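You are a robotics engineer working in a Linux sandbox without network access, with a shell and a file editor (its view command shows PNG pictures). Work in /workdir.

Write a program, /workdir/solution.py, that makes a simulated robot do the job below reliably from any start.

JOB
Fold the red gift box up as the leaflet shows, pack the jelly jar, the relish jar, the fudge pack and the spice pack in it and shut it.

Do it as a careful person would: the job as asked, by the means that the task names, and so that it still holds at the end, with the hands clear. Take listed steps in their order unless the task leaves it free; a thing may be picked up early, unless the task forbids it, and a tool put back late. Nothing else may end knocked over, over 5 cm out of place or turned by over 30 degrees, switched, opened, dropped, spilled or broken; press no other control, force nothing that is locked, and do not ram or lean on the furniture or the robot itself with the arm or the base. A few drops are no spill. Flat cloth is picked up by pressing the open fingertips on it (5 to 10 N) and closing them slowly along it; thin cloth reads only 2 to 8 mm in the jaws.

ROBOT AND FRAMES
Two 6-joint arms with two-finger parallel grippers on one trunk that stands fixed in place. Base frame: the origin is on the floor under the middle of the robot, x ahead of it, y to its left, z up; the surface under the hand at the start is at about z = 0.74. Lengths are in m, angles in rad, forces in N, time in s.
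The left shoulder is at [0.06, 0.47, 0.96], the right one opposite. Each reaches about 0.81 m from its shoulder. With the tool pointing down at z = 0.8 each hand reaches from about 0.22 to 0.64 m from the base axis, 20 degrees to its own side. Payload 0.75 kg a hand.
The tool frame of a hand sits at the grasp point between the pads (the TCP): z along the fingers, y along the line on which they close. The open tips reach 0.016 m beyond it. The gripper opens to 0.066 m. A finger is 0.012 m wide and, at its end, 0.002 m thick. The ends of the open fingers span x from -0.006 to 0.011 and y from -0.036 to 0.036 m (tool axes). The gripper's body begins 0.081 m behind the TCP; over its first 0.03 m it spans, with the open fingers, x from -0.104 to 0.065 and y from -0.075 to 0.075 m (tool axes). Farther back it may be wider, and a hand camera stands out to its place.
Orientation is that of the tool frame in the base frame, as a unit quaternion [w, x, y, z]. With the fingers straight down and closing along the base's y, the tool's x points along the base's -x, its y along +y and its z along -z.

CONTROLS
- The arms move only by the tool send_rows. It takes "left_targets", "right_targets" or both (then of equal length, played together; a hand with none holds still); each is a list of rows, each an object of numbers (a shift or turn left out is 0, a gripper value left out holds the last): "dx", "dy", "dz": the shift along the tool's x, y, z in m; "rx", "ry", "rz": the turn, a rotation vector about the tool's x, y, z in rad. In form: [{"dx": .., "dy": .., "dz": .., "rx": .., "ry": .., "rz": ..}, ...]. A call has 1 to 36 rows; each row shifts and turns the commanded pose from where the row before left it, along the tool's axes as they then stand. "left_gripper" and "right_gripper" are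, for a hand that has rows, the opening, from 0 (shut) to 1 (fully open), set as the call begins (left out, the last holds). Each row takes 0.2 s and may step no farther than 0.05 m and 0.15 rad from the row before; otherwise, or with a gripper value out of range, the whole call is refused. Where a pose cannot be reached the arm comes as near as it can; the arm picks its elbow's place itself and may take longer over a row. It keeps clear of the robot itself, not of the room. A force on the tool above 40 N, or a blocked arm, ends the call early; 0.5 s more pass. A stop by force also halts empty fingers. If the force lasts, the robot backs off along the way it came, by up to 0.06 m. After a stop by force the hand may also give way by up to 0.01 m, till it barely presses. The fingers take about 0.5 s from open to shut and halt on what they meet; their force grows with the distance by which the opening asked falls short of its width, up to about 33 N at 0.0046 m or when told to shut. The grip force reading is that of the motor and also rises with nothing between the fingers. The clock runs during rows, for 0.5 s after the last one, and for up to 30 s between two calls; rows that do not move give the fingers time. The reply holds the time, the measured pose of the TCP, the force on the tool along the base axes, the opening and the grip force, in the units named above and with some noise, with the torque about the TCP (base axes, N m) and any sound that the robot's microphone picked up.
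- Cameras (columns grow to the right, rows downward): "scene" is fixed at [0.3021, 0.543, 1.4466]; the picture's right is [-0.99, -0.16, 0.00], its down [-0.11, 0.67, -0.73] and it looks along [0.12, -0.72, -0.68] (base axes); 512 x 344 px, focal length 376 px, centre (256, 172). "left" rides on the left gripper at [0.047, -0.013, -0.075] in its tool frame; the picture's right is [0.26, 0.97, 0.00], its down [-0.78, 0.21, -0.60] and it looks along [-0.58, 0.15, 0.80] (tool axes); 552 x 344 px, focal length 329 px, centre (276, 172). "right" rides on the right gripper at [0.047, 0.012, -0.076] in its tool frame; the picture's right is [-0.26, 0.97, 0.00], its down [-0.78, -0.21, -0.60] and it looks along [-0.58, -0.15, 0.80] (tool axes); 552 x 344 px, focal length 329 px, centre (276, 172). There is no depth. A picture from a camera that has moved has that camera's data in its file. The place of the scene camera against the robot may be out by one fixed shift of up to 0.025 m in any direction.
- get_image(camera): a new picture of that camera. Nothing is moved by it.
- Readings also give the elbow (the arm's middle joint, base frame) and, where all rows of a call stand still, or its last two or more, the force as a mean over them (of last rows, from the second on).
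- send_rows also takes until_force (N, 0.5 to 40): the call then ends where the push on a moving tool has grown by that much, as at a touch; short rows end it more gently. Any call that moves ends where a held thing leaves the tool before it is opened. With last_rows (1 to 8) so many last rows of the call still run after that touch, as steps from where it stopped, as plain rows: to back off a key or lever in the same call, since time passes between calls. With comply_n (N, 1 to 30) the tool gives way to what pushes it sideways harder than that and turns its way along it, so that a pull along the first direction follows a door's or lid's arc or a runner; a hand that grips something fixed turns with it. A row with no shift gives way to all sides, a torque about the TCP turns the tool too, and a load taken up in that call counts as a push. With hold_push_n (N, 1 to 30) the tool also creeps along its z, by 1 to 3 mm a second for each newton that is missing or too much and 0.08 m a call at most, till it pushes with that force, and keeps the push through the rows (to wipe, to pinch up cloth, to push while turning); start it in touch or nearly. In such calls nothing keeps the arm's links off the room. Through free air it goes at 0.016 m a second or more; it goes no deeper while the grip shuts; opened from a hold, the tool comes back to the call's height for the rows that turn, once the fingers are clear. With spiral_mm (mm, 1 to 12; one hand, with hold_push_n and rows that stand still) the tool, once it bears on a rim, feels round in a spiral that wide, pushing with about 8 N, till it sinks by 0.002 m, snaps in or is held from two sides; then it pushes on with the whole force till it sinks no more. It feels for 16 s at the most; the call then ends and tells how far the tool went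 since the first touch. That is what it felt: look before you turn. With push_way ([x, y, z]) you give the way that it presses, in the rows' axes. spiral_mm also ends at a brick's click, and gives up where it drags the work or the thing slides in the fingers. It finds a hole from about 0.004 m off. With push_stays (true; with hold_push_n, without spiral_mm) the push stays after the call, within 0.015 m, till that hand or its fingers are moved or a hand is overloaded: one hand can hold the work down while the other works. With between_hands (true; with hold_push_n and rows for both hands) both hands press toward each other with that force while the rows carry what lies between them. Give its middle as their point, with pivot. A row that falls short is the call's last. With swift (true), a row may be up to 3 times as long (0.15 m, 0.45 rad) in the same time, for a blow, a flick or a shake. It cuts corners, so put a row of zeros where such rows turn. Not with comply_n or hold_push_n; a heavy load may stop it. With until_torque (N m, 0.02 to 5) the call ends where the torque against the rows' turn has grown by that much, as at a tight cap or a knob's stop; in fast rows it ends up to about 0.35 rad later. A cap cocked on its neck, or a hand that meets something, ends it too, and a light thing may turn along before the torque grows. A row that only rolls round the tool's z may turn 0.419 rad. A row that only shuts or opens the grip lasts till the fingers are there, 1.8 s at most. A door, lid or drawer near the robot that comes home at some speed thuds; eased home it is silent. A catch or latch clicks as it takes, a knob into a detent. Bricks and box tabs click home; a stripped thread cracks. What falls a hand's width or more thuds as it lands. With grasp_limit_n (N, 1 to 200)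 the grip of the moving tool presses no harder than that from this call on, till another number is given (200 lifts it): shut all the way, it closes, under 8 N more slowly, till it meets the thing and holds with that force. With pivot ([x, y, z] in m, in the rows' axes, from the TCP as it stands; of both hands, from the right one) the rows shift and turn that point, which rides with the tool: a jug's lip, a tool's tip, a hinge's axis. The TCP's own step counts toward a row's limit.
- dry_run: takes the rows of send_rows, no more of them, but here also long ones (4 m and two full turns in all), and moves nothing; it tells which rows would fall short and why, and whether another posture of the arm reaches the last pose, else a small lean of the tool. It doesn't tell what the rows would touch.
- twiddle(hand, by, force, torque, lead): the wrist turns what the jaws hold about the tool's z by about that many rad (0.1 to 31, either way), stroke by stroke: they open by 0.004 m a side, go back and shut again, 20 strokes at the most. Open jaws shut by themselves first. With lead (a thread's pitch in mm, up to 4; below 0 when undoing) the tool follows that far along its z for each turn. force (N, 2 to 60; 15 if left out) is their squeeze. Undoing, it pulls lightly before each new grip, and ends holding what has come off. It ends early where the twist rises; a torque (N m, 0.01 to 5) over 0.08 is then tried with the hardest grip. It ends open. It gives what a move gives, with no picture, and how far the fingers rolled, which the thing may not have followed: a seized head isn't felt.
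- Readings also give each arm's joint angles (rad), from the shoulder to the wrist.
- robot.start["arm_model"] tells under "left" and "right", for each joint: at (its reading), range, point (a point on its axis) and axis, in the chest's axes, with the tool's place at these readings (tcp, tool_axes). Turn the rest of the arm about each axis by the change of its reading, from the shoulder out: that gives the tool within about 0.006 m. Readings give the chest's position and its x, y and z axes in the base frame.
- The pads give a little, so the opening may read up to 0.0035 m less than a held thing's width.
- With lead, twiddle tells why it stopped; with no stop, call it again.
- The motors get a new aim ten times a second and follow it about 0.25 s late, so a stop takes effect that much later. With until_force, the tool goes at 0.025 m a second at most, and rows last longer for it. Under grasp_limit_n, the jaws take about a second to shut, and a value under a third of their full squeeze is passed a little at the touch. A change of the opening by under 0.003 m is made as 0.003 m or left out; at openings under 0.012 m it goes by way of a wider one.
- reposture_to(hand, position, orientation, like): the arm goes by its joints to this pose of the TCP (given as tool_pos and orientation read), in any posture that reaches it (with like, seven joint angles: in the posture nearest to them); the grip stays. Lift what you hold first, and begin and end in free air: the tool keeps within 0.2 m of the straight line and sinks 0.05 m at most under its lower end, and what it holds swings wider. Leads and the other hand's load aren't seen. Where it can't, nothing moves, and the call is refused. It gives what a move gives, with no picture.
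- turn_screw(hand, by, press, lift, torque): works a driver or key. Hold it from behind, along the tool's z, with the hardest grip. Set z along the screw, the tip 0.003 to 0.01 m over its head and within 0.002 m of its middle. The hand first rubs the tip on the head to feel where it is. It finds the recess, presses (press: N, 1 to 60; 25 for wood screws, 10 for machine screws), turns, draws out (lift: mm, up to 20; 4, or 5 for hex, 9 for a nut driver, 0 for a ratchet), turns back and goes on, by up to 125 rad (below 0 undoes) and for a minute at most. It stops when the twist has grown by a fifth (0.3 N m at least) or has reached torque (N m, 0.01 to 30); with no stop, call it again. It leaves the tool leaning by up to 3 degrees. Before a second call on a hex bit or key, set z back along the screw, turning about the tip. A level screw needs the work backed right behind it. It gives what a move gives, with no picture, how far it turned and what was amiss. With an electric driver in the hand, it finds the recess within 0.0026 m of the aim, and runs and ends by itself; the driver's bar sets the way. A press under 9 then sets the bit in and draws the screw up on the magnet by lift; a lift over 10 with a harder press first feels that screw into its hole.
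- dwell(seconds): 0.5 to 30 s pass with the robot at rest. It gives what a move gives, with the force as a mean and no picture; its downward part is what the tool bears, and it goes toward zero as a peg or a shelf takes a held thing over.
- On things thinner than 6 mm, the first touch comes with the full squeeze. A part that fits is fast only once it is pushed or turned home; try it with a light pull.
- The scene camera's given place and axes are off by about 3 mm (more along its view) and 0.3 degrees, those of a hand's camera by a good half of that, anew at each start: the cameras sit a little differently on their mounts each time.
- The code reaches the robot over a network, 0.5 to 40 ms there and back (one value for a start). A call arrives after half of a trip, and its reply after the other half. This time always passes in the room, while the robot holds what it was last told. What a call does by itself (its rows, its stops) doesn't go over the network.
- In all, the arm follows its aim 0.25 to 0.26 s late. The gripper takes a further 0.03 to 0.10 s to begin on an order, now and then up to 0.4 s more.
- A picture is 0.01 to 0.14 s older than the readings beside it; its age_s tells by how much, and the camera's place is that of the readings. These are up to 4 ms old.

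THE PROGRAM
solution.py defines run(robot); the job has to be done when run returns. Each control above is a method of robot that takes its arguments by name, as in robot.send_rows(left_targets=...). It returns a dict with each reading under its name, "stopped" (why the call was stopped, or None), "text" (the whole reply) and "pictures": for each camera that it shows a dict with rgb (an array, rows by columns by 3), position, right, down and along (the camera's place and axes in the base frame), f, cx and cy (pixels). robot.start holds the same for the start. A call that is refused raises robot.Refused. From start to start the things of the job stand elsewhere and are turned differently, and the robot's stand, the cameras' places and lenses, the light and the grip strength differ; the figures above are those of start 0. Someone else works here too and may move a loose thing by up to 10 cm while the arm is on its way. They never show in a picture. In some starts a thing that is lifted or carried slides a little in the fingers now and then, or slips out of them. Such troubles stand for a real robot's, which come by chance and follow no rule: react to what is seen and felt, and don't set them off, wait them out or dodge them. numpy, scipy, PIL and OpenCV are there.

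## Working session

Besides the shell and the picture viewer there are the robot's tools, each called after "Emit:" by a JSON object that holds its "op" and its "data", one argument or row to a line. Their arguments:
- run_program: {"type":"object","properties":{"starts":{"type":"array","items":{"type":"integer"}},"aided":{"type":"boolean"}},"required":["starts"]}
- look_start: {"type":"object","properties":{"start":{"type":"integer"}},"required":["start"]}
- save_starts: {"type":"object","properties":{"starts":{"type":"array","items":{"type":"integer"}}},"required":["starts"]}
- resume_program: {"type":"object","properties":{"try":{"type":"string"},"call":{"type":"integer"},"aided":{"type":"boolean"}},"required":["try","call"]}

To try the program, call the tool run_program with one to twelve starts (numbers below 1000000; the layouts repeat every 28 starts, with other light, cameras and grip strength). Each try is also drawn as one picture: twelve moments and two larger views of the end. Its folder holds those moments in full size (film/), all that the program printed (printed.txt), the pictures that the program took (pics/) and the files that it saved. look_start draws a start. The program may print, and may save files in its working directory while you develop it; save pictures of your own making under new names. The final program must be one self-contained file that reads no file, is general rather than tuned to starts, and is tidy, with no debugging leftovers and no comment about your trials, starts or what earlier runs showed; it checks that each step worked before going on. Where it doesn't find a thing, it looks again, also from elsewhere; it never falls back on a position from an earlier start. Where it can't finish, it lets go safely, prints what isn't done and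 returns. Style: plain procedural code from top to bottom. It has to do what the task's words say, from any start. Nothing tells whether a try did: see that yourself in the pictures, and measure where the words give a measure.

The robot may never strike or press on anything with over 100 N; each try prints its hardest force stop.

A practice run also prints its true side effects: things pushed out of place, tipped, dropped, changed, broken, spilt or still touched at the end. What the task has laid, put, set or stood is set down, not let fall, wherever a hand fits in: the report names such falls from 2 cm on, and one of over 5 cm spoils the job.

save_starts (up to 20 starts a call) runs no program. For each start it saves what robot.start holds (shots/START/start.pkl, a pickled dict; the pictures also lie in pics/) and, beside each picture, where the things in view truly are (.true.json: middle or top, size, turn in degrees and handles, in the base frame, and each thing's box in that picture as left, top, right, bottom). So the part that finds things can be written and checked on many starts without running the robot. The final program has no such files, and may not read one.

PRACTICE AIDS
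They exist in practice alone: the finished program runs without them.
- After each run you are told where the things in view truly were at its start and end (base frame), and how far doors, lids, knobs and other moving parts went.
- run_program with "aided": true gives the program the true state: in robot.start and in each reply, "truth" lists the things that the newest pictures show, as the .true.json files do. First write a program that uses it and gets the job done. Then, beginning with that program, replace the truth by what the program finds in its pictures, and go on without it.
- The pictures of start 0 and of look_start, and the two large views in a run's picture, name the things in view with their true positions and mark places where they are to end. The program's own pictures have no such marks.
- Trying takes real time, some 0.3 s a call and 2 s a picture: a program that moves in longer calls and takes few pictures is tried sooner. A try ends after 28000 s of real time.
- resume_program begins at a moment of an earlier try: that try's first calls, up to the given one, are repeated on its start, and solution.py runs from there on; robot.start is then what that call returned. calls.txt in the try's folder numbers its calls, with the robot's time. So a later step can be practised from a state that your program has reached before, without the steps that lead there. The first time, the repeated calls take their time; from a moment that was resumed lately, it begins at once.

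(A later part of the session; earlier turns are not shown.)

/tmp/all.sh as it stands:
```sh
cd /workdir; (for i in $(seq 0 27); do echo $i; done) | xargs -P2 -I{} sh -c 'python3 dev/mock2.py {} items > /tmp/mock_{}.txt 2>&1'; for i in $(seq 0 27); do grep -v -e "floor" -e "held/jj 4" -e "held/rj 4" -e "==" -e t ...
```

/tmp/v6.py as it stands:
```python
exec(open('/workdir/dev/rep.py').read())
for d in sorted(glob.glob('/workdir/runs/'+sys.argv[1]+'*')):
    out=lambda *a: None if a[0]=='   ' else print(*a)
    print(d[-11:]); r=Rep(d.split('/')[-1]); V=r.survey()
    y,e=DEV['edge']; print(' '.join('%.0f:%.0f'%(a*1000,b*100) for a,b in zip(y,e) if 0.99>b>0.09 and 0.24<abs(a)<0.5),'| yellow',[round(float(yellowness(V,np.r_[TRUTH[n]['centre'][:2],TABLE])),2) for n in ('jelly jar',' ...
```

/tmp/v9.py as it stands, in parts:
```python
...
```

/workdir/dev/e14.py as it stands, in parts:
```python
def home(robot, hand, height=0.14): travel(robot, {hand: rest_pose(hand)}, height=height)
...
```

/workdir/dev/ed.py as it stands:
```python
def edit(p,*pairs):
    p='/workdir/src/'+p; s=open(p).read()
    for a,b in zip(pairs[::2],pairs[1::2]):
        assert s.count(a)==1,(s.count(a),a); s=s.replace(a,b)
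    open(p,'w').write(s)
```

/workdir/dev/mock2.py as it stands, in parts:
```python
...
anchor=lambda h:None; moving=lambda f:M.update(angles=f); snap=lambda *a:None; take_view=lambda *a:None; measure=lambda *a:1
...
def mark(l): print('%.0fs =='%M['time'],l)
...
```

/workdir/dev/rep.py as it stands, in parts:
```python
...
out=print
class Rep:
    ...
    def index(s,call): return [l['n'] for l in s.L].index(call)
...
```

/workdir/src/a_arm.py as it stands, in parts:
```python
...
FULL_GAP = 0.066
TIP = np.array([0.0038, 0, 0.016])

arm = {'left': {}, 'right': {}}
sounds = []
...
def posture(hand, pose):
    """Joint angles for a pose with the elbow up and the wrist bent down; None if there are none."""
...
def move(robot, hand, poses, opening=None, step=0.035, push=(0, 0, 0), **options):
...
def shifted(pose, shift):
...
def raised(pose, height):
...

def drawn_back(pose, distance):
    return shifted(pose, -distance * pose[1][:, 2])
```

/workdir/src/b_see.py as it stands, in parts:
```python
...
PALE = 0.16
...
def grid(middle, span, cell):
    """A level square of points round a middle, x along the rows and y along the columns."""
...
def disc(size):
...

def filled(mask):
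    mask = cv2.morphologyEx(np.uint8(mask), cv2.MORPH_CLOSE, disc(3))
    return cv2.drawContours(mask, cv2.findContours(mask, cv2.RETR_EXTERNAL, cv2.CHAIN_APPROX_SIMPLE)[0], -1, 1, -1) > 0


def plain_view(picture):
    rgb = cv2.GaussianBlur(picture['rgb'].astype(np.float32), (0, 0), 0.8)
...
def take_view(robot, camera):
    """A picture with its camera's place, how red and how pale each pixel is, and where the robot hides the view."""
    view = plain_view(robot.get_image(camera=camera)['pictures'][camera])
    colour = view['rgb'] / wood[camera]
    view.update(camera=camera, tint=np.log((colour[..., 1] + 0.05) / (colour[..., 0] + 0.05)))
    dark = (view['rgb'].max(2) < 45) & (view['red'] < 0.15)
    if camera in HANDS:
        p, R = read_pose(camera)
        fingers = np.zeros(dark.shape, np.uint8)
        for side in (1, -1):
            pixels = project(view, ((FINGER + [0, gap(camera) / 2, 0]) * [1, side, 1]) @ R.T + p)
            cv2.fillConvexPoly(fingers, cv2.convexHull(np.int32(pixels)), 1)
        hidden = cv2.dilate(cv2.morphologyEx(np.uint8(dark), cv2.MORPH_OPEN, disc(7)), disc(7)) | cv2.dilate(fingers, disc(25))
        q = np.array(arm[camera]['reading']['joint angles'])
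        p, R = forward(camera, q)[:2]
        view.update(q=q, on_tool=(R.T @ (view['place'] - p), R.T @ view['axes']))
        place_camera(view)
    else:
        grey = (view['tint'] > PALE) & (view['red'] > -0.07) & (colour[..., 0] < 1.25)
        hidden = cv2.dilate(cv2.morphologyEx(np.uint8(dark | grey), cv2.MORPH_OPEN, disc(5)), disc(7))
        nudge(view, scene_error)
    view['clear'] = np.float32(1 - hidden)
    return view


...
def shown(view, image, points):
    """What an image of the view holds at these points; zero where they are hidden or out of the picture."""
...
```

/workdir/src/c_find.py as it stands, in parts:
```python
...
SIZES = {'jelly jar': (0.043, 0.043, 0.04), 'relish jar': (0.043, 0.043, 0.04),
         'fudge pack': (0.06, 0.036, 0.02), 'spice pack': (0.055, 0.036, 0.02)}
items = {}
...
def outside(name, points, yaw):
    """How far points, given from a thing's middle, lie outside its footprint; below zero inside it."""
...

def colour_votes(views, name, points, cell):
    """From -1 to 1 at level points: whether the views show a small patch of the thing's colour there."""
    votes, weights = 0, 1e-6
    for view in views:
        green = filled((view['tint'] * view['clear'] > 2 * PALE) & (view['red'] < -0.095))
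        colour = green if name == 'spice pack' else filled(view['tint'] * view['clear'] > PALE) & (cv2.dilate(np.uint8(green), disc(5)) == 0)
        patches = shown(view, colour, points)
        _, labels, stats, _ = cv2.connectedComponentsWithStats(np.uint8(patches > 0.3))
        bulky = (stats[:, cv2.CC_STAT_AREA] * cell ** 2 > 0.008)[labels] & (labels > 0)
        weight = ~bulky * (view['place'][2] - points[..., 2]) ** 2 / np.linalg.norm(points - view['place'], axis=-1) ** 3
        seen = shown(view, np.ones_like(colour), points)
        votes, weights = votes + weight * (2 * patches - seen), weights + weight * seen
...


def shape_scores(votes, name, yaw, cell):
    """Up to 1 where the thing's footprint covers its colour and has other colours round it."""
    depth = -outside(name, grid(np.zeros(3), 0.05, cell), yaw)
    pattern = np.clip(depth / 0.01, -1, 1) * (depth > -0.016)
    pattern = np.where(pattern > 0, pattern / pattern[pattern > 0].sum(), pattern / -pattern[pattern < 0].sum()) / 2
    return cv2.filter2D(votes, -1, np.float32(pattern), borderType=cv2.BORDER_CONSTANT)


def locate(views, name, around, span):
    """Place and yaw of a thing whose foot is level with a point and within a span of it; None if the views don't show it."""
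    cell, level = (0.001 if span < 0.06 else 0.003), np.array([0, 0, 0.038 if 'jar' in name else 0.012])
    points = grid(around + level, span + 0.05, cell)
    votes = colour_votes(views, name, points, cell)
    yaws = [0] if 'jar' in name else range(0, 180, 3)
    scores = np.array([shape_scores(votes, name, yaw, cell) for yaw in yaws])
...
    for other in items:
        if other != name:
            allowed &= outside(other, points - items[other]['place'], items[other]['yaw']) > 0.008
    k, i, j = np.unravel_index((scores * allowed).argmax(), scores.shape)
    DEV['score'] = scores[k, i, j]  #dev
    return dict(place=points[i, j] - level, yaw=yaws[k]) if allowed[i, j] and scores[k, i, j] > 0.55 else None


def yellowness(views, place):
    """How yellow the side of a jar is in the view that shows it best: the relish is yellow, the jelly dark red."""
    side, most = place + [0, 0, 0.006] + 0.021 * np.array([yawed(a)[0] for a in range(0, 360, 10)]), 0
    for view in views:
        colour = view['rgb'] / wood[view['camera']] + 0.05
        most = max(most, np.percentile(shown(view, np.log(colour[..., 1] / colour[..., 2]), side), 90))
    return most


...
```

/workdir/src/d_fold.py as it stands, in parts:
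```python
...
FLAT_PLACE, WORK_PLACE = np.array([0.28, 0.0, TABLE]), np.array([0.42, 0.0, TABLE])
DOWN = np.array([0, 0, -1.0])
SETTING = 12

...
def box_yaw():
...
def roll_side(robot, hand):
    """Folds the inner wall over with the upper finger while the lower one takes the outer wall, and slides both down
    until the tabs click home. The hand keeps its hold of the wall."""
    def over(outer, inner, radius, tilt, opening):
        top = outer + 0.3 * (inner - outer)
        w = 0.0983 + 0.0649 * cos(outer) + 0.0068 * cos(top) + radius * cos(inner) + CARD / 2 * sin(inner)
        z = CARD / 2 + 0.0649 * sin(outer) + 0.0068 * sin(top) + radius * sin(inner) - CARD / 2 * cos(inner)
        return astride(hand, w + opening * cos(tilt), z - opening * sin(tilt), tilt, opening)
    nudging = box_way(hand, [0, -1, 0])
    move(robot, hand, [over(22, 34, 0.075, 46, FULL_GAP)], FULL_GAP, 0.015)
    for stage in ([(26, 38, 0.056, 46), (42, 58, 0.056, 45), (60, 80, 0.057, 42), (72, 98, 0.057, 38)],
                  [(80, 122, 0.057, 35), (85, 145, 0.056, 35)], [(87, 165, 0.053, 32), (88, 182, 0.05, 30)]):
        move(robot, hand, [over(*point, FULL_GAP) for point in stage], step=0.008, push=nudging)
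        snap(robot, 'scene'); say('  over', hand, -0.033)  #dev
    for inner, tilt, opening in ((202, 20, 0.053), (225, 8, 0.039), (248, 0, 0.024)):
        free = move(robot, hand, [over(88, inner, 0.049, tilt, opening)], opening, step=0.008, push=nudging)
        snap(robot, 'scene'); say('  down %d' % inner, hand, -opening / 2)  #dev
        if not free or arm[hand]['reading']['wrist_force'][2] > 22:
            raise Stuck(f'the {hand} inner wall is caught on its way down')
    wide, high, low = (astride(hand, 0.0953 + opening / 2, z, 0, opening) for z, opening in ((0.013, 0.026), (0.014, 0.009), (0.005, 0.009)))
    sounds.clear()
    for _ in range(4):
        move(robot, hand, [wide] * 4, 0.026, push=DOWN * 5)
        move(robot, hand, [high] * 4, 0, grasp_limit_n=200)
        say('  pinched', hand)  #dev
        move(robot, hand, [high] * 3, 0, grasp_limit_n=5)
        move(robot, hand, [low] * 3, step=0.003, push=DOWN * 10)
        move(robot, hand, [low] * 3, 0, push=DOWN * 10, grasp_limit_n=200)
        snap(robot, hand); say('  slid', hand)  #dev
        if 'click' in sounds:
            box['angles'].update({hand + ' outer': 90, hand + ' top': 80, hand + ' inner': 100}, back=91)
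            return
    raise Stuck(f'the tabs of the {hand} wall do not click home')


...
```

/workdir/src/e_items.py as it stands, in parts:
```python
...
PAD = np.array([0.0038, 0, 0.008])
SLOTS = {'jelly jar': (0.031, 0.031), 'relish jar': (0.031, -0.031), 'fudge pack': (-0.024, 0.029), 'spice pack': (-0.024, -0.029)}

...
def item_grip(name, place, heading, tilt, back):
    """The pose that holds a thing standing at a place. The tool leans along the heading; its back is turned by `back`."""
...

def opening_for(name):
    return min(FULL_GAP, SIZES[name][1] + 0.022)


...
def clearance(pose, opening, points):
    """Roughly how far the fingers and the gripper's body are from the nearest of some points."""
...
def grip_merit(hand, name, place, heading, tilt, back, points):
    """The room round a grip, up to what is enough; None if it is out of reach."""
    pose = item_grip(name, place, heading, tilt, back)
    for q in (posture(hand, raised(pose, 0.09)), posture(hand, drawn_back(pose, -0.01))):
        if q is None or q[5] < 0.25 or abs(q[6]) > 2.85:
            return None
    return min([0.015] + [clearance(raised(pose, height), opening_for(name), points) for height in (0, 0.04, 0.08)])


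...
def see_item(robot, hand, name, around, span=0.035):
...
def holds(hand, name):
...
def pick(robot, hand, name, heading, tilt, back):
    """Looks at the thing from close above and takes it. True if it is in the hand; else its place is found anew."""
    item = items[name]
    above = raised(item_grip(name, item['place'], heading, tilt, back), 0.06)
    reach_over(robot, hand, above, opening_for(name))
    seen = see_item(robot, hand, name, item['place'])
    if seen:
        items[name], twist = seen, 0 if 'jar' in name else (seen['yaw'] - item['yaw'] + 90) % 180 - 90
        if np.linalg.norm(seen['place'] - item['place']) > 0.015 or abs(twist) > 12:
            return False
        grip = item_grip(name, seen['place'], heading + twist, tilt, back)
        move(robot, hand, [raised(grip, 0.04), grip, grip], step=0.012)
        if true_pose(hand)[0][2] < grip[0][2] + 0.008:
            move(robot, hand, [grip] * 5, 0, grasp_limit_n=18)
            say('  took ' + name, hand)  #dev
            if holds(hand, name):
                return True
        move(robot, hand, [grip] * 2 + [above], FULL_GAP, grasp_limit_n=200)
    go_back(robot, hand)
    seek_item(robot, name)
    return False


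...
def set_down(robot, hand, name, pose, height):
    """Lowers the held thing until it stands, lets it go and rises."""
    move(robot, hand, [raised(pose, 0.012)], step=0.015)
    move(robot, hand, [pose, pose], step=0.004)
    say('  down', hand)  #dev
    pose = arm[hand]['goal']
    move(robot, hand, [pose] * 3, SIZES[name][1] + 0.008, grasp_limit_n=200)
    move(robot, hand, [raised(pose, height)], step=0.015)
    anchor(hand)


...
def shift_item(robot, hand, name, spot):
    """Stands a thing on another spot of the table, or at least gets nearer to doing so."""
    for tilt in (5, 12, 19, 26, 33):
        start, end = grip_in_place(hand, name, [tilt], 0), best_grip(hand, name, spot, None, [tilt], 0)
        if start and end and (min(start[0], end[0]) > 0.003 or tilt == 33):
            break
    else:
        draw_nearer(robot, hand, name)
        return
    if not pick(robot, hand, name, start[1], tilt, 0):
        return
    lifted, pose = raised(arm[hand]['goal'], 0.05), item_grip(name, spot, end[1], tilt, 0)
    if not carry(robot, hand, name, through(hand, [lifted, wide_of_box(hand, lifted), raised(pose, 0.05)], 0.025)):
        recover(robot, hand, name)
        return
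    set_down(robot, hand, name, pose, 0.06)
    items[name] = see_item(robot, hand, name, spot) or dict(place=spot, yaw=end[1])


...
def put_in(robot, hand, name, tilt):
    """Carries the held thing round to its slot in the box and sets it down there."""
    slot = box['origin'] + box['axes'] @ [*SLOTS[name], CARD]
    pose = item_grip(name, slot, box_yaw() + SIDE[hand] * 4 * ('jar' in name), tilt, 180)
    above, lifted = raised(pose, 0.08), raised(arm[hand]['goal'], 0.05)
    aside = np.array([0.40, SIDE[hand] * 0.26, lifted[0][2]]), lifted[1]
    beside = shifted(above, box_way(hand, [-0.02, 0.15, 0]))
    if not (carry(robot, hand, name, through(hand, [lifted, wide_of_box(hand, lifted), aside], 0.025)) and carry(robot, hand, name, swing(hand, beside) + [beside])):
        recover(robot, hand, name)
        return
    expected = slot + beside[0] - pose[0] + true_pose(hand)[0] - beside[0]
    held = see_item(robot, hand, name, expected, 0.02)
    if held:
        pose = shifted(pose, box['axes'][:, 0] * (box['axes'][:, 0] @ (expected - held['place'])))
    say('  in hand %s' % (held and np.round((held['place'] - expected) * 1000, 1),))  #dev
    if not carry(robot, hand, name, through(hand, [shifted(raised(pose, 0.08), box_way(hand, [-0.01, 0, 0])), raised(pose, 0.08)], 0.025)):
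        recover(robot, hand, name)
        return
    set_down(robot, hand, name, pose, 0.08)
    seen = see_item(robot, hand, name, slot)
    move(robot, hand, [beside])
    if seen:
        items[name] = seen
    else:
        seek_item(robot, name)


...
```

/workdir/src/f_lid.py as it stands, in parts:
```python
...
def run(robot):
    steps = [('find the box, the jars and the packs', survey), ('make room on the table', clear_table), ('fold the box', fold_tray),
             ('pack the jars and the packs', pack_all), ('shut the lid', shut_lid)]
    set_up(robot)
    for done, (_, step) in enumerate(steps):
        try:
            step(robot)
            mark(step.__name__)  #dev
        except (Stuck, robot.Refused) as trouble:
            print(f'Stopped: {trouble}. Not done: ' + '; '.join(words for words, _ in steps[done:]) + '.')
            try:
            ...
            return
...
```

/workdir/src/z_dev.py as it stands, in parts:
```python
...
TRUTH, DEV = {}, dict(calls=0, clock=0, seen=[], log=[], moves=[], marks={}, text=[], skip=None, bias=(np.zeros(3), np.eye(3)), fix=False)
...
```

View /workdir/v/a.png

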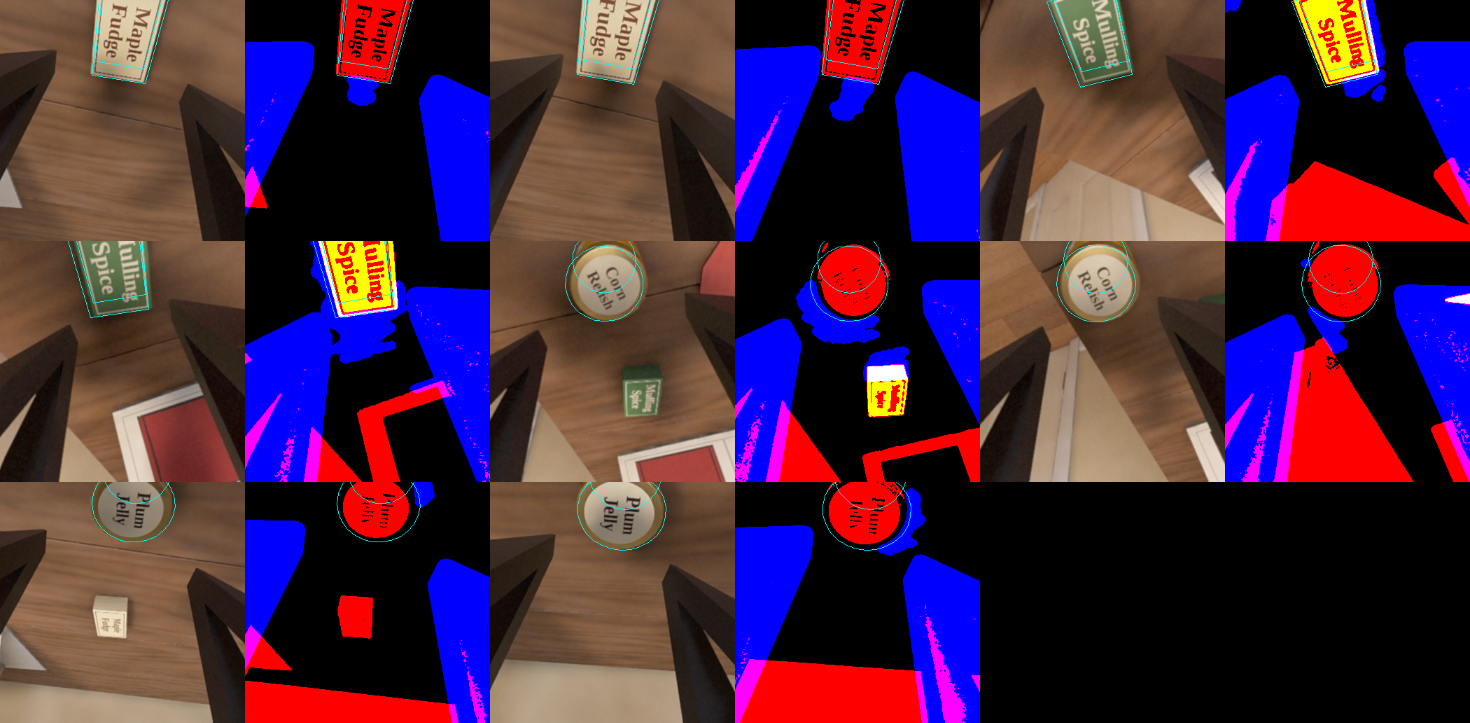

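```bash
cd /workdir; python3 - <<'EOF'
exec(open('/workdir/dev/ed.py').read())
s=open('/workdir/src/c_find.py').read()
a=s.index('def colour_votes'); b=s.index('def yellowness')
s=s[:a]+'''def colour_votes(views, name, points, cell):
    """From -1 to 1 at level points: whether the views show a small patch of the thing's colour there."""
    votes, weights, lettering = 0, 1e-6, disc(int(0.008 / cell) | 1)
    for view in views:
        green, pale = (cv2.morphologyEx(shown(view, colour, points), cv2.MORPH_CLOSE, lettering)
                       for colour in ((view['tint'] > 2 * PALE) & (view['red'] < -0.095), view['tint'] > PALE))
        patches = green if name == 'spice pack' else pale * (1 - cv2.dilate(green, lettering))
        _, labels, stats, _ = cv2.connectedComponentsWithStats(np.uint8(patches > 0.3))
        bulky = (stats[:, cv2.CC_STAT_AREA] * cell ** 2 > 0.008)[labels] & (labels > 0)
        weight = ~bulky * (view['place'][2] - points[..., 2]) ** 2 / np.linalg.norm(points - view['place'], axis=-1) ** 3
        seen = np.maximum(shown(view, np.ones_like(view['red']), points), patches)
        votes, weights = votes + weight * (2 * patches - seen), weights + weight * seen
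    return np.float32(votes / np.maximum(weights, 0.3))


def shape_scores(votes, name, yaw, cell, eye):
    """Up to 1 where the thing's top covers its colour and has other colours round it. Its sides, as seen from an eye, don't count."""
    points = grid(np.zeros(3), 0.055, cell)
    inside = np.clip((-outside(name, points, yaw) - 0.002 * ('jar' in name)) / 0.008, 0, 1)
    beyond = np.min([outside(name, points + (points - eye) * depth / eye[2], yaw) for depth in np.linspace(0, 0.02, 3)], 0)
    around = np.clip(beyond / 0.008, 0, 1) * (beyond < 0.014)
    return cv2.filter2D(votes, -1, np.float32(inside / inside.sum() - around / around.sum()) / 2, borderType=cv2.BORDER_CONSTANT)


def locate(views, name, around, span):
    """Place and yaw of a thing whose foot is level with a point and within a span of it; None if the views don't show it."""
    close = len(views) == 1
    cell, level = 0.001 if close else 0.003, np.array([0, 0, SIZES[name][2] if close or 'jar' in name else 0.013])
    points = grid(around + level, span + 0.055, cell)
    votes = colour_votes(views, name, points, cell)
    yaws = [0] if 'jar' in name else range(0, 180, 3)
    scores = np.array([shape_scores(votes, name, yaw, cell, views[0]['place'] - around - level if close else -DOWN) for yaw in yaws])
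    allowed = (np.abs(points - around)[..., :2].max(-1) < span) & (points[..., 0] > 0.25) & (points[..., 0] < 0.76)
    for other in items:
        if other != name:
            allowed &= outside(other, points - items[other]['place'], items[other]['yaw']) > 0.008
    k, i, j = np.unravel_index((scores * allowed).argmax(), scores.shape)
    DEV['score'] = scores[k, i, j]  #dev
    return dict(place=points[i, j] - level, yaw=yaws[k]) if allowed[i, j] and scores[k, i, j] > 0.55 else None


'''+s[b:]
open('/workdir/src/c_find.py','w').write(s)
edit('b_see.py','''def filled(mask):
    mask = cv2.morphologyEx(np.uint8(mask), cv2.MORPH_CLOSE, disc(3))
    return cv2.drawContours(mask, cv2.findContours(mask, cv2.RETR_EXTERNAL, cv2.CHAIN_APPROX_SIMPLE)[0], -1, 1, -1) > 0


''','')
edit('d_fold.py',"DOWN = np.array([0, 0, -1.0])\n","",
"""    for stage in ([(26, 38, 0.056, 46), (42, 58, 0.056, 45), (60, 80, 0.057, 42), (72, 98, 0.057, 38)],
                  [(80, 122, 0.057, 35), (85, 145, 0.056, 35)], [(87, 165, 0.053, 32), (88, 182, 0.05, 30)]):
""","""    for stage in ([(26, 38, 0.056, 46), (42, 58, 0.056, 45), (60, 80, 0.055, 42), (72, 98, 0.049, 38)],
                  [(80, 118, 0.042, 35), (85, 138, 0.039, 35)], [(87, 160, 0.042, 32), (88, 182, 0.046, 30)]):
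""",
"""    for inner, tilt, opening in ((202, 20, 0.053), (225, 8, 0.039), (248, 0, 0.024)):
        free = move(robot, hand, [over(88, inner, 0.049, tilt, opening)], opening, step=0.008, push=nudging)
""","""    for inner, radius, tilt, opening in ((202, 0.049, 20, 0.054), (225, 0.052, 8, 0.042), (248, 0.053, 0, 0.026)):
        free = move(robot, hand, [over(88, inner, radius, tilt, opening)], opening, step=0.008, push=nudging)
""",
"""    for _ in range(4):
        move(robot, hand, [wide] * 4, 0.026, push=DOWN * 5)""","""    for squeeze in (5, 8, 12, 12):
        move(robot, hand, [wide] * 4, 0.026, push=DOWN * 5)""",
"""        move(robot, hand, [high] * 3, 0, grasp_limit_n=5)
        move(robot, hand, [low] * 3, step=0.003, push=DOWN * 10)
""","""        move(robot, hand, [high] * 3, 0, grasp_limit_n=squeeze)
        move(robot, hand, [low] * 3, step=0.003, push=DOWN * 2 * squeeze)
""",
'''    until the tabs click home. The hand keeps its hold of the wall."""''','''    until the tabs click home. The finger strokes toward the free edge as it folds, which draws the narrow top of the
    wall over too. The hand keeps its hold of the wall."""''')
edit('a_arm.py',"TIP = np.array([0.0038, 0, 0.016])\n","TIP = np.array([0.0038, 0, 0.016])\nDOWN = np.array([0, 0, -1.0])\n","\n\n\n\ndef drawn_back","\n\n\ndef drawn_back")
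edit('e_items.py','''def opening_for(name):''','''def eyeing(grip):
    """The pose from which the hand's camera has the thing of this grip in full view."""
    return raised(shifted(grip, grip[1] @ [0.025, 0, -0.06]), 0.012)


def opening_for(name):''',
"(posture(hand, raised(pose, 0.09)), posture(hand, drawn_back(pose, -0.01)))","(posture(hand, other) for other in (raised(pose, 0.08), raised(eyeing(pose), 0.02), drawn_back(pose, -0.01)))",
"""    return min([0.015] + [clearance(raised(pose, height), opening_for(name), points) for height in (0, 0.04, 0.08)])""",
"""    return min([0.015] + [clearance(other, opening_for(name), points) for other in (pose, raised(pose, 0.04), raised(pose, 0.08), eyeing(pose))])""",
"    above = raised(item_grip(name, item['place'], heading, tilt, back), 0.06)\n","    above = eyeing(item_grip(name, item['place'], heading, tilt, back))\n",
"""    set_down(robot, hand, name, pose, 0.06)
    items[name] =""","""    set_down(robot, hand, name, pose, 0.045)
    move(robot, hand, [eyeing(pose)] * 2)
    items[name] =""")
EOF
python3 /tmp/v9.py 042*; python3 /tmp/v6.py 041 2>&1 | grep bias | cut -c1-220
```

```text
25 fudge pack [ 6.  0. -5.] 0.75
33 fudge pack [ 5.  0. -3.] 0.65
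40 spice pack [ 3. -1.  6.] 0.76
48 spice pack [ 7.  0. 49.] 0.57
52 relish jar [-1.  2.  0.] 0.73
60 relish jar [-1.  1.  0.] 0.81
67 jelly jar [ 1. -1.  0.] 0.78
75 jelly jar [0. 0. 0.] 0.77
bias [-3.5 -1.5  0. ] 0.49 cpu 4.3 items [-2.5 -1.5  0. ] [-1.5  2.5  0. ] [ 11.5   8.5 -73. ] [ -3.5   4.5 -11. ]
bias [3.3 1.3 0. ] 0.11 cpu 4.1 items [-4.3 -1.3  0. ] [2.7 3.7 0. ] [-0.3  0.7 -1. ] [ 2.7 -0.3 -3. ]
bias [ 2.1 -1.5  0. ] -0.32 cpu 4.1 items [ 2.9 -0.5  0. ] [-2.1  1.5  0. ] [ 0.9 -2.5 -2. ] [-3.1 -1.5 -2. ]
bias [-1.5 -1.9  0. ] -0.16 cpu 4.5 items [-3.5 -1.1  0. ] [-0.5  2.9  0. ] [-2.5 -0.1 -2. ] [-1.5 -0.1 -3. ]
bias [-3.7  0.5  0. ] 0.24 cpu 4.1 items [-2.3  0.5  0. ] [1.7 3.5 0. ] [-1.3  1.5  1. ] [-0.3  5.5 -2. ]
```

```bash
cd /workdir; python3 - <<'EOF'
exec(open('/workdir/dev/ed.py').read())
edit('c_find.py','''def shape_scores(votes, name, yaw, cell, eye):
    """Up to 1 where the thing's top covers its colour and has other colours round it. Its sides, as seen from an eye, don't count."""
''','''def shape_pattern(name, yaw, cell, eye):
    """Above zero on the thing's top and below zero round it. Its sides, as seen from an eye, are left out."""
''',
"    return cv2.filter2D(votes, -1, np.float32(inside / inside.sum() - around / around.sum()) / 2, borderType=cv2.BORDER_CONSTANT)\n",
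"    return np.float32(inside / inside.sum() - around / around.sum()) / 2\n",
"""    scores = np.array([shape_scores(votes, name, yaw, cell, views[0]['place'] - around - level if close else -DOWN) for yaw in yaws])
    allowed = (np.abs""","""    patterns = [shape_pattern(name, yaw, cell, views[0]['place'] - around - level if close else -DOWN) for yaw in yaws]
    scores = np.array([cv2.filter2D(votes, -1, pattern) for pattern in patterns])
    in_sight = np.array([cv2.filter2D(np.abs(votes), -1, np.abs(pattern)) for pattern in patterns])
    allowed = (scores > 0.55) & (np.abs""",
"""    k, i, j = np.unravel_index((scores * allowed).argmax(), scores.shape)
    DEV['score'] = scores[k, i, j]  #dev
    return dict(place=points[i, j] - level, yaw=yaws[k]) if allowed[i, j] and scores[k, i, j] > 0.55 else None
""","""    k, i, j = np.unravel_index(np.where(allowed, scores - 0.8 * close * in_sight, -1).argmax(), scores.shape)
    DEV['score'] = scores[k, i, j] if allowed.any() else scores.max()  #dev
    return dict(place=points[i, j] - level, yaw=yaws[k]) if allowed.any() else None
""")
EOF
python3 /tmp/v9.py 042*; python3 dev/mk.py dev; sh /tmp/all.sh | grep -v "^[0-9]*: jel"; EXTRA="DEV['fix']=True" python3 dev/mk.py dev held 042
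```

```text
25 fudge pack [ 1. -1.  1.] 0.73
33 fudge pack [ 1. -1.  0.] 0.63
40 spice pack [-1.  2.  3.] 0.74
48 spice pack [ 9.  1. 34.] 0.55
52 relish jar [-2.  3.  0.] 0.73
60 relish jar [-2.  2.  0.] 0.8
67 jelly jar [ 0. -1.  0.] 0.77
75 jelly jar [-2. -1.  0.] 0.75
12s   drew fudge pack ('left',)
   ? clear_table>shift_item>pick 5 rows r held/rw 0@0
171s   drew spice pack ('right',)
   ? clear_table>shift_item>pick 5 rows r held/rw 4@0
12s   drew spice pack ('right',)
120s   drew fudge pack ('left',)
161s   drew spice pack ('right',)
11s   drew spice pack ('right',)
27s   drew spice pack ('right',)
6 7 7 8 7 8 8 8 8 7 9 8 7 9 6 9 8 8 7 6 7 7 7 7 8 7 7 8 
resume 042_start3 251
```

Emit:
{"op": "resume_program", "data": {
  "try": "042_start3",
  "call": 251,
  "aided": true
}}

```text
start 3: the program ran to its end; ended at 829 s after 227 calls; force stops 0; side effects: none; picture: runs/043_start3/film.png
truly, at the start (base frame, m): red gift box middle [0.305, -0.045, 0.741], turned -96.0 degrees; jelly jar middle [0.422, 0.243, 0.76], turned 3.0 degrees; red gift box inside top [0.309, -0.046, 0.743], turned -96.0 degrees; relish jar middle [0.455, -0.271, 0.76], turned 12.0 degrees; fudge pack middle [0.574, 0.194, 0.75], turned 5.0 degrees; spice pack middle [0.546, -0.253, 0.75], turned -39.0 degrees; red gift box right outer wall middle [0.291, -0.176, 0.741], turned to 0.0 degrees (shut 90.0, open 0.0); red gift box right back ear middle [0.386, -0.179, 0.741], turned to 0.0 degrees (shut 90.0, open 0.0); red gift box right wall top middle [0.287, -0.211, 0.741], turned to 0.0 degrees (shut 90.0, open 0.0); red gift box back wall middle [0.401, -0.056, 0.741], turned to -0.0 degrees (shut 90.0, open 0.0); red gift box right inner wall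 middle [0.283, -0.246, 0.741], turned to 0.0 degrees (shut 90.0, open 0.0); red gift box left wall top middle [0.323, 0.121, 0.741], turned to 0.0 degrees (shut 90.0, open 0.0); red gift box left inner wall middle [0.327, 0.156, 0.741], turned to 0.0 degrees (shut 90.0, open 0.0); red gift box left outer wall middle [0.319, 0.085, 0.741], turned to 0.0 degrees (shut 90.0, open 0.0); red gift box right front ear middle [0.197, -0.158, 0.741], turned to -0.0 degrees (shut 90.0, open 0.0); red gift box front wall middle [0.209, -0.035, 0.741], turned to 0.0 degrees (shut 90.0, open 0.0)
truly, at the end (base frame, m): red gift box left wall top middle [0.418, 0.096, 0.807], turned to 80.2 degrees (shut 90.0, open 0.0); red gift box right wall top middle [0.431, -0.094, 0.807], turned to 80.9 degrees (shut 90.0, open 0.0); red gift box left outer wall middle [0.418, 0.099, 0.774], turned to 89.7 degrees (shut 90.0, open 0.0); red gift box right outer wall middle [0.431, -0.098, 0.774], turned to 89.6 degrees (shut 90.0, open 0.0); red gift box left inner wall middle [0.419, 0.092, 0.776], turned to 99.1 degrees (shut 90.0, open 0.0); red gift box right inner wall middle [0.43, -0.09, 0.776], turned to 98.4 degrees (shut 90.0, open 0.0); red gift box front wall middle [0.36, -0.003, 0.774], turned to 89.2 degrees (shut 90.0, open 0.0); red gift box lid middle [0.425, 0.001, 0.804], turned to 90.9 degrees (shut 90.0, open 0.0); red gift box back wall middle [0.488, 0.005, 0.774], turned to 91.1 degrees (shut 90.0, open 0.0)
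truly, parts that move: red gift box right outer wall turns from 90 (shut) to 0 (open) degrees: 0 at the start, 0 to 90.4 on the way, 89.6 at the end; red gift box right back ear turns from 90 (shut) to 0 (open) degrees: 0 at the start, -2.9 to 148.1 on the way, 89.6 at the end; red gift box right wall top turns from 90 (shut) to 0 (open) degrees: 0 at the start, -0.3 to 96.9 on the way, 80.9 at the end; red gift box back wall turns from 90 (shut) to 0 (open) degrees: -0 at the start, -0 to 140 on the way, 91.1 at the end; red gift box right inner wall turns from 90 (shut) to 0 (open) degrees: 0 at the start, 0 to 109.6 on the way, 98.4 at the end; red gift box left wall top turns from 90 (shut) to 0 (open) degrees: 0 at the start, -0.7 to 88.4 on the way, 80.2 at the end; red gift box left inner wall turns from 90 (shut) to 0 (open) degrees: 0 at the start, 0 to 109 on the way, 99.1 at the end; red gift box left outer wall turns from 90 (shut) to 0 (open) degrees: 0 at the start, 0 to 90.4 on the way, 89.7 at the end
The box is folded, packed and shut.
```

```bash
cd /workdir; cat runs/043*/dev.txt | cut -c1-180
```

```text
254 474s   over [-35.4 113.5 118. ] g65.5 [ 2. -0. -7.] front=82? lid=3 rfe=86 ro=73? rt=6 ri=17 | 427 2 741 y5 t0
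256 476s   over [-35.   74.4  99.9] g65.5 [-7. -8.  4.] front=82? lid=2 rt=12 ri=27 | 427 2 741 y5 t0
258 477s   over [-33.3  53.3  72.6] g65.5 [-6. -8.  7.] front=82 lid=2 rt=54 ri=35 | 427 2 741 y5 t0
260 478s   down 202 [-32.1  49.6  56.2] g53.6 [-7. -7.  4.] front=83 lid=2 rt=74 ri=35 | 427 2 741 y5 t0
262 479s   down 225 [-28.9  55.8  37.9] g41.8 [-6. -7.  5.] front=84? lid=2 rfe=93 rt=87 ri=46 | 427 2 741 y5 t0
264 480s   down 248 [-28.   70.4  24.5] g26.1 [-6. -7.  4.] front=84? lid=2 rt=97 ri=64 | 428 5 741 y5 t0
266 483s   pinched [-27.6  95.   14.2] g8.3 [ 1.  6. -4.] front=84? lid=3 rt=70 ri=110 | 428 1 742 y6 t0
   ! call 268 ['<lambda>', 'roll_side', 'move'] ['heard: click, click']
270 487s   slid [-26.6  95.4   3.3] g8.3 [-1. -3. 14.] front=84 lid=2 rt=81 ri=99 | 428 0 741 y6 t0
270 487s == right front=84 lid=2 rt=81 ri=99 | 428 0 741 y6 t0
   see 276 look share 0.89 err [-0.1  0.1  0.2] 
   see 279 look share 0.88 err [-0.7 -1.2 -0.1] 
281 500s   butt [-38.8 235.6   0.1] g66.1 [-13.  23.  20.] front=84 rt=81 ri=99 | 428 -1 742 y6 t0
283 503s   up [-38.1 200.9  53.9] g66.1 [-8. 10.  2.] front=84 lo=10 lt=16 li=30 rt=81 ri=99 | 429 -1 742 y6 t0
   see 286 look share 0.90 err [-0.3 -0.8  0.7] *li-2
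291 520s   up [-26.4 104.8  45.3] g66.1 [-5.  7.  4.] front=84 lo=84 lt=3 li=11 rt=81 ri=99 | 430 -2 742 y5 t0
   see 294 look share 0.88 err [-0.2  0.   0.5] *lo+1 *li-2
294 522s == louter front=84 lo=29 li=8 rt=81 ri=99 | 430 -2 741 y5 t0
297 528s   over [-34.8 115.4 116.4] g65.9 [-8.  7.  4.] front=84 lo=75 lt=5 li=14 rt=81 ri=99 | 430 -2 741 y5 t0
299 530s   over [-34.9  76.4  97.6] g65.9 [-8. 10.  5.] front=84 lt=15 li=26 rt=81 ri=99 | 430 -2 741 y5 t0
301 532s   over [-33.4  54.7  70.8] g65.9 [-6.  8.  7.] front=84 lt=64 li=28 rt=81 ri=99 | 430 -2 741 y5 t0
303 533s   down 202 [-32.5  51.2  55.6] g54.0 [-7.  9.  5.] front=84 lt=83 li=26 rt=81 ri=99 | 430 -2 741 y5 t0
305 534s   down 225 [-28.3  58.   37.7] g40.1 [-7. 10.  5.] front=84 lt=88 li=48 rt=81 ri=99 | 430 -2 741 y5 t0
307 535s   down 248 [-26.1  73.3  24.7] g24.5 [-6.  8.  4.] front=84 lt=88 li=73 rt=81 ri=99 | 431 -3 741 y5 t0
309 538s   pinched [-27.2  93.7  15.8] g8.3 [ 4. -7. -4.] front=84 lt=71 li=109 rt=81 ri=99 | 431 -3 742 y4 t0
   ! call 311 ['<lambda>', 'roll_side', 'move'] ['heard: click, click']
313 542s   slid [-27.   94.    4.5] g8.3 [  6. -10.  13.] front=84 lt=81 li=99 rt=81 ri=99 | 431 -3 741 y4 t0
   see 322 find_box share 0.90 err [1.5 1.5 0.4] *lo+4 *ro+2
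322 550s == fold_tray  | 427 2 741 y4 t0
   item 325 jelly jar 0.99 [-2.8  0.8  0. ] [668. 244. 760.] 0
327 562s   took jelly jar [260.1 221.5  15.4] g41.9 [ 4. -4.  2.]  | 427 2 741 y4 t0
   item 330 jelly jar 0.69 [-3.1 -0.6  0. ] [428. 187. 844.] 1
330 566s   in hand [-2.  0.  0.]  | 427 2 741 y4 t0
333 572s   down [39.7 33.8 18.7] g41.9 [-4.  5.  3.]  | 427 2 741 y4 t0
   item 336 jelly jar 0.94 [-2.9  0.8  0. ] [464.  40. 763.] 0
   see 342 find_box share 0.88 err [1.4 1.3 0.3] 
342 582s == jelly jar  | 427 2 741 y4 t0
   item 345 relish jar 0.94 [-0.8  2.8  0. ] [ 496. -339.  760.] 0
347 593s   took relish jar [ 44.8 343.1  15.1] g41.9 [-6. -2.  4.]  | 427 2 741 y4 t0
   item 350 relish jar 0.70 [-1.8  2.5  0. ] [ 452. -178.  842.] 0
350 596s   in hand [0. 0. 0.]  | 427 2 741 y4 t0
353 602s   down [36.4 34.4 16.5] g41.9 [-5. -7.  7.]  | 427 2 741 y4 t0
   item 356 relish jar 0.95 [-0.4  3.6  0. ] [465. -30. 763.] 0
   see 362 find_box share 0.89 err [1.2 1.5 0.3] 
362 613s == relish jar  | 427 2 741 y4 t0
   item 365 fudge pack 0.92 [-0.8 -0.2  0. ] [584. 242. 750.] 0
367 624s   took fudge pack [171.9 227.8   2.5] g35.3 [-0. -0.  5.]  | 427 2 741 y4 t0
   item 370 fudge pack 0.63 [-1.7 -1.1 -4. ] [372. 183. 834.] 1
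370 628s   in hand [-1.  0.  0.]  | 427 2 741 y4 t0
373 634s   down [-18.2  32.8   5.5] g35.3 [-0.  1.  5.]  | 427 2 741 y4 t0
   item 376 fudge pack 0.80 [-1.8 -0.3  2. ] [409.  35. 753.] 0
   see 382 find_box share 0.88 err [1.6 1.6 0.3] 
382 645s == fudge pack  | 427 2 741 y4 t0
   item 385 spice pack 0.89 [0.2 1.8 1. ] [ 580. -269.  750.] 0
   item 389 spice pack 0.98 [0.2 2.8 1. ] [ 580. -269.  750.] 0
391 661s   took spice pack [132.3 280.    7.3] g34.9 [-1. -1.  4.]  | 427 2 741 y4 t0
   item 394 spice pack 0.31 None [ 400. -180.  835.] 1
394 665s   in hand None  | 427 2 741 y4 t0
397 670s   down [-19.4  31.1  12.2] g34.9 [1. 1. 4.]  | 427 2 741 y4 t0
   item 400 spice pack 0.67 [-0.2  0.9  0. ] [410. -30. 753.] 0
   see 406 find_box share 0.88 err [1.2 1.4 0.2] 
406 682s == spice pack  | 427 2 741 y4 t0
406 682s == pack_all  | 427 2 741 y4 t0
410 691s   pinch [ 61.4  61.8 233.6] g1.8 [-10.   4.   1.] lid=2 | 427 2 741 y4 t0
415 712s   over [ 40.8  50.1 135.5] g0.0 [-5. -5.  3.] rw=154 | 424 3 741 y4 t0
   see 419 look share 0.90 err [1.4 1.9 0.1] *rw-1
   see 425 find_box share 0.90 err [1.3 1.7 0.1] 
429 734s   pinch [ 61.1  63.1 232.9] g1.8 [-11.  -6.   1.] rw=92 | 424 3 742 y4 t0
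434 756s   over [ 40.3  49.6 132.8] g0.0 [-4.  5.  3.] tuck=2 lw=149 rw=92 | 424 1 741 y4 t0
   see 438 look share 0.90 err [ 1.3  1.5 -0.4] *lw+3
438 761s == wings tuck=2 lw=89 rw=92 | 424 1 741 y4 t0
443 778s   bent [ 33.3  62.8 189.8] g2.0 [-4. -5.  4.] lid=-3 tuck=95 lw=89 rw=92 | 424 1 742 y4 t0
   see 449 look share 0.90 err [0.5 2.  0.5] *tuck+2
449 786s == creased tuck=55 lw=89 rw=92? | 424 1 741 y4 t0
456 801s   at 53 115 [-47.1  -4.  100.8] g55.4 [-11. -14.   4.] lid=52 tuck=114 lw=89 rw=92 | 424 1 741 y4 t0
458 802s   at 61 116 [-49.2  -4.1  89.9] g55.6 [ 7. 12.  2.] lid=58 tuck=115 lw=89 rw=92 | 424 1 741 y4 t0
460 804s   at 68 111 [-52.7  -4.4  83.4] g55.8 [2. 4. 8.] lid=64 tuck=112 lw=89 rw=92 | 424 1 741 y4 t0
462 805s   at 74 104 [-57.1  -3.8  75.8] g56.2 [-0. -1.  7.] lid=71 tuck=107 lw=89 rw=92 | 424 1 741 y4 t0
464 806s   at 79 97 [-58.2  -3.9  76.1] g56.3 [-0.  1.  5.] lid=73 tuck=105 lw=89 rw=92 | 424 1 741 y4 t0
   ! call 465 ['shut_lid', 'tuck_in', 'move'] ['stopped in row 4 (right hand): the held thing left the tool; the commanded pose is now the measured one']
468 810s   pressed [-12.8   0.7  64.8] g55.1 [-8. -9.  5.] lid=91 tuck=89? lw=89 rw=92 | 424 1 741 y4 t0
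   BAD 478 find_box share 0.93 err [ 2.8  1.3 -0. ] *lid+15 *tuck+1
478 829s == shut_lid lid=91 tuck=89? lw=89? rw=92? | 424 1 741 y4 t0?
478 829s END lid=91 tuck=89? lw=89? rw=92? | 424 1 741 y4 t0?
```

```bash
cd /workdir; python3 /tmp/v9.py 043* "1:"
```

```text
330 jelly jar [-3. -1.  0.] 0.69
336 jelly jar [-3.  0.  0.] 0.95
345 relish jar [-1.  3.  0.] 0.94
350 relish jar [-1.  1.  0.] 0.71
356 relish jar [-1.  3.  0.] 0.95
365 fudge pack [-1.  0.  0.] 0.92
370 fudge pack [ 0. -1. -4.] 0.62
376 fudge pack [-2.  0.  2.] 0.8
385 spice pack [0. 2. 1.] 0.89
389 spice pack [0. 2. 1.] 0.97
394 spice pack None 0.3
400 spice pack [0. 1. 0.] 0.67
```

View /workdir/v/a.png

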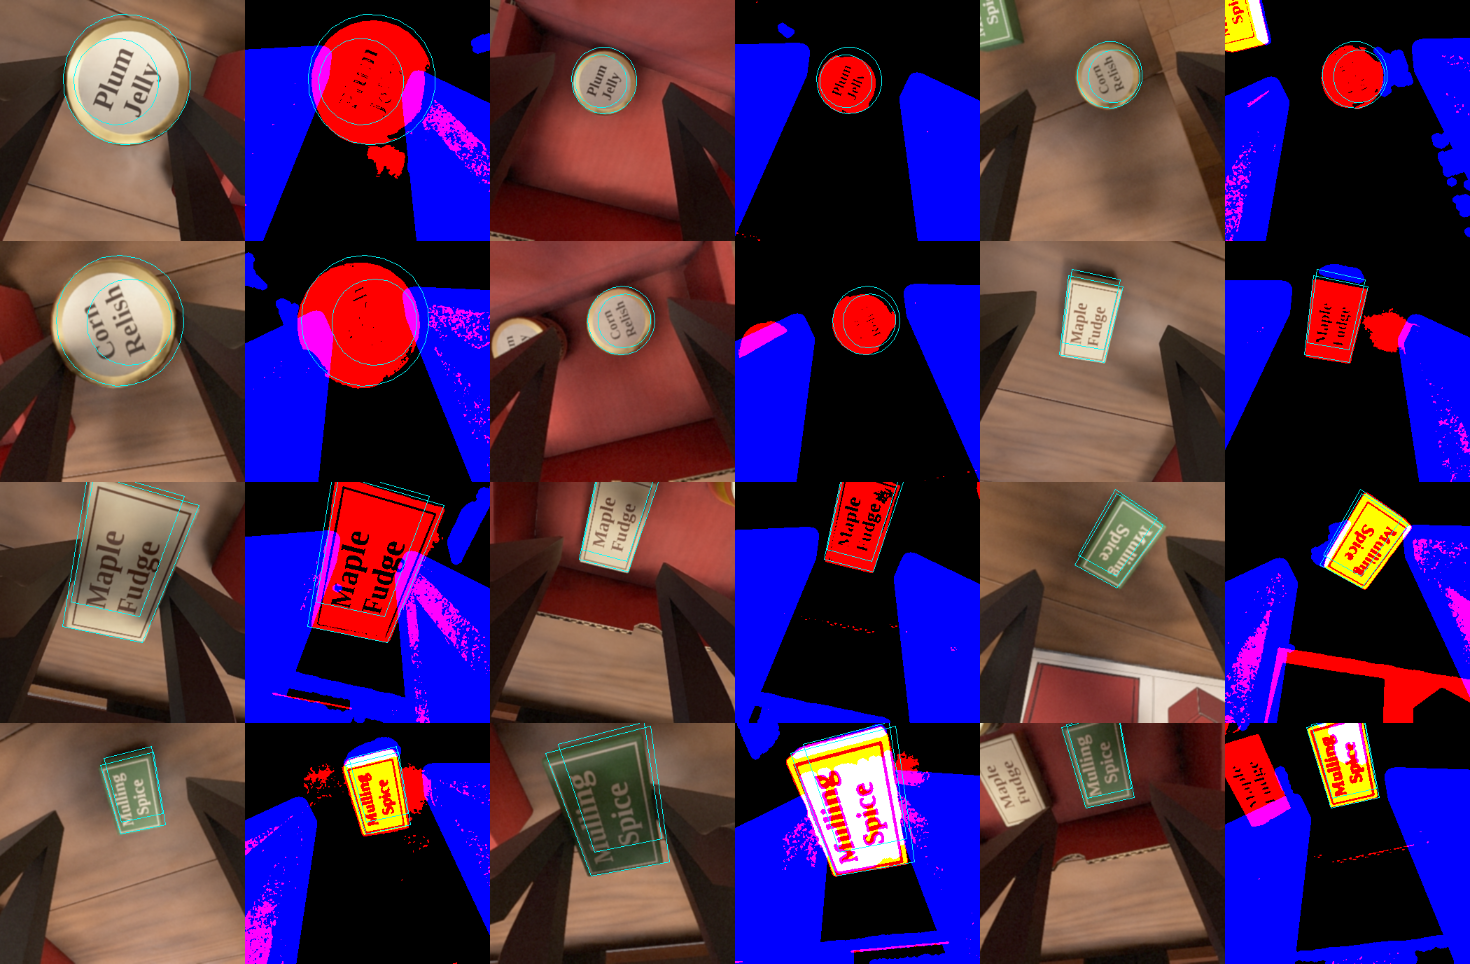

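```bash
cd /workdir; python3 - <<'EOF'
exec(open('/workdir/dev/ed.py').read())
edit('b_see.py',"dark = (view['rgb'].max(2) < 45) & (view['red'] < 0.15)","dark = (view['rgb'].max(2) < 45) & (view['red'] < 0.15) & (view['red'] > -0.08)")
edit('e_items.py',"'fudge pack': (-0.024, 0.029), 'spice pack': (-0.024, -0.029)","'fudge pack': (-0.027, 0.03), 'spice pack': (-0.027, -0.03)",
'''    """Lowers the held thing until it stands, lets it go and rises."""''','''    """Lowers the held thing until it stands, lets it go and rises. True if it was held to the last."""''',
"""    pose = arm[hand]['goal']
    move(robot, hand, [pose] * 3, SIZES[name][1] + 0.008, grasp_limit_n=200)
    move(robot, hand, [raised(pose, height)], step=0.015)
    anchor(hand)
""","""    pose, held = arm[hand]['goal'], holds(hand, name)
    move(robot, hand, [pose] * 3, SIZES[name][1] + 0.008, grasp_limit_n=200)
    move(robot, hand, [raised(pose, height)], step=0.015)
    anchor(hand)
    return held
""",
"""    set_down(robot, hand, name, pose, 0.08)
    seen = see_item(robot, hand, name, slot)
    move(robot, hand, [beside])
    if seen:
        items[name] = seen
""","""    placed = set_down(robot, hand, name, pose, 0.08)
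    seen = see_item(robot, hand, name, slot)
    move(robot, hand, [beside])
    if seen or placed:
        items[name] = seen or dict(place=slot, yaw=box_yaw())
""")
edit('f_lid.py',"mark(step.__name__)","mark('step%d' % done)")
EOF
python3 /tmp/v9.py 043* "1:" | tail -3; EXTRA="DEV['fix']=True" python3 dev/mk.py dev; python3 dev/mock2.py 3 all | tail -1
```

```text
389 spice pack [ 1.  2. -2.] 0.98
394 spice pack [1. 2. 3.] 0.63
400 spice pack [0. 1. 0.] 0.81
751s == end
```

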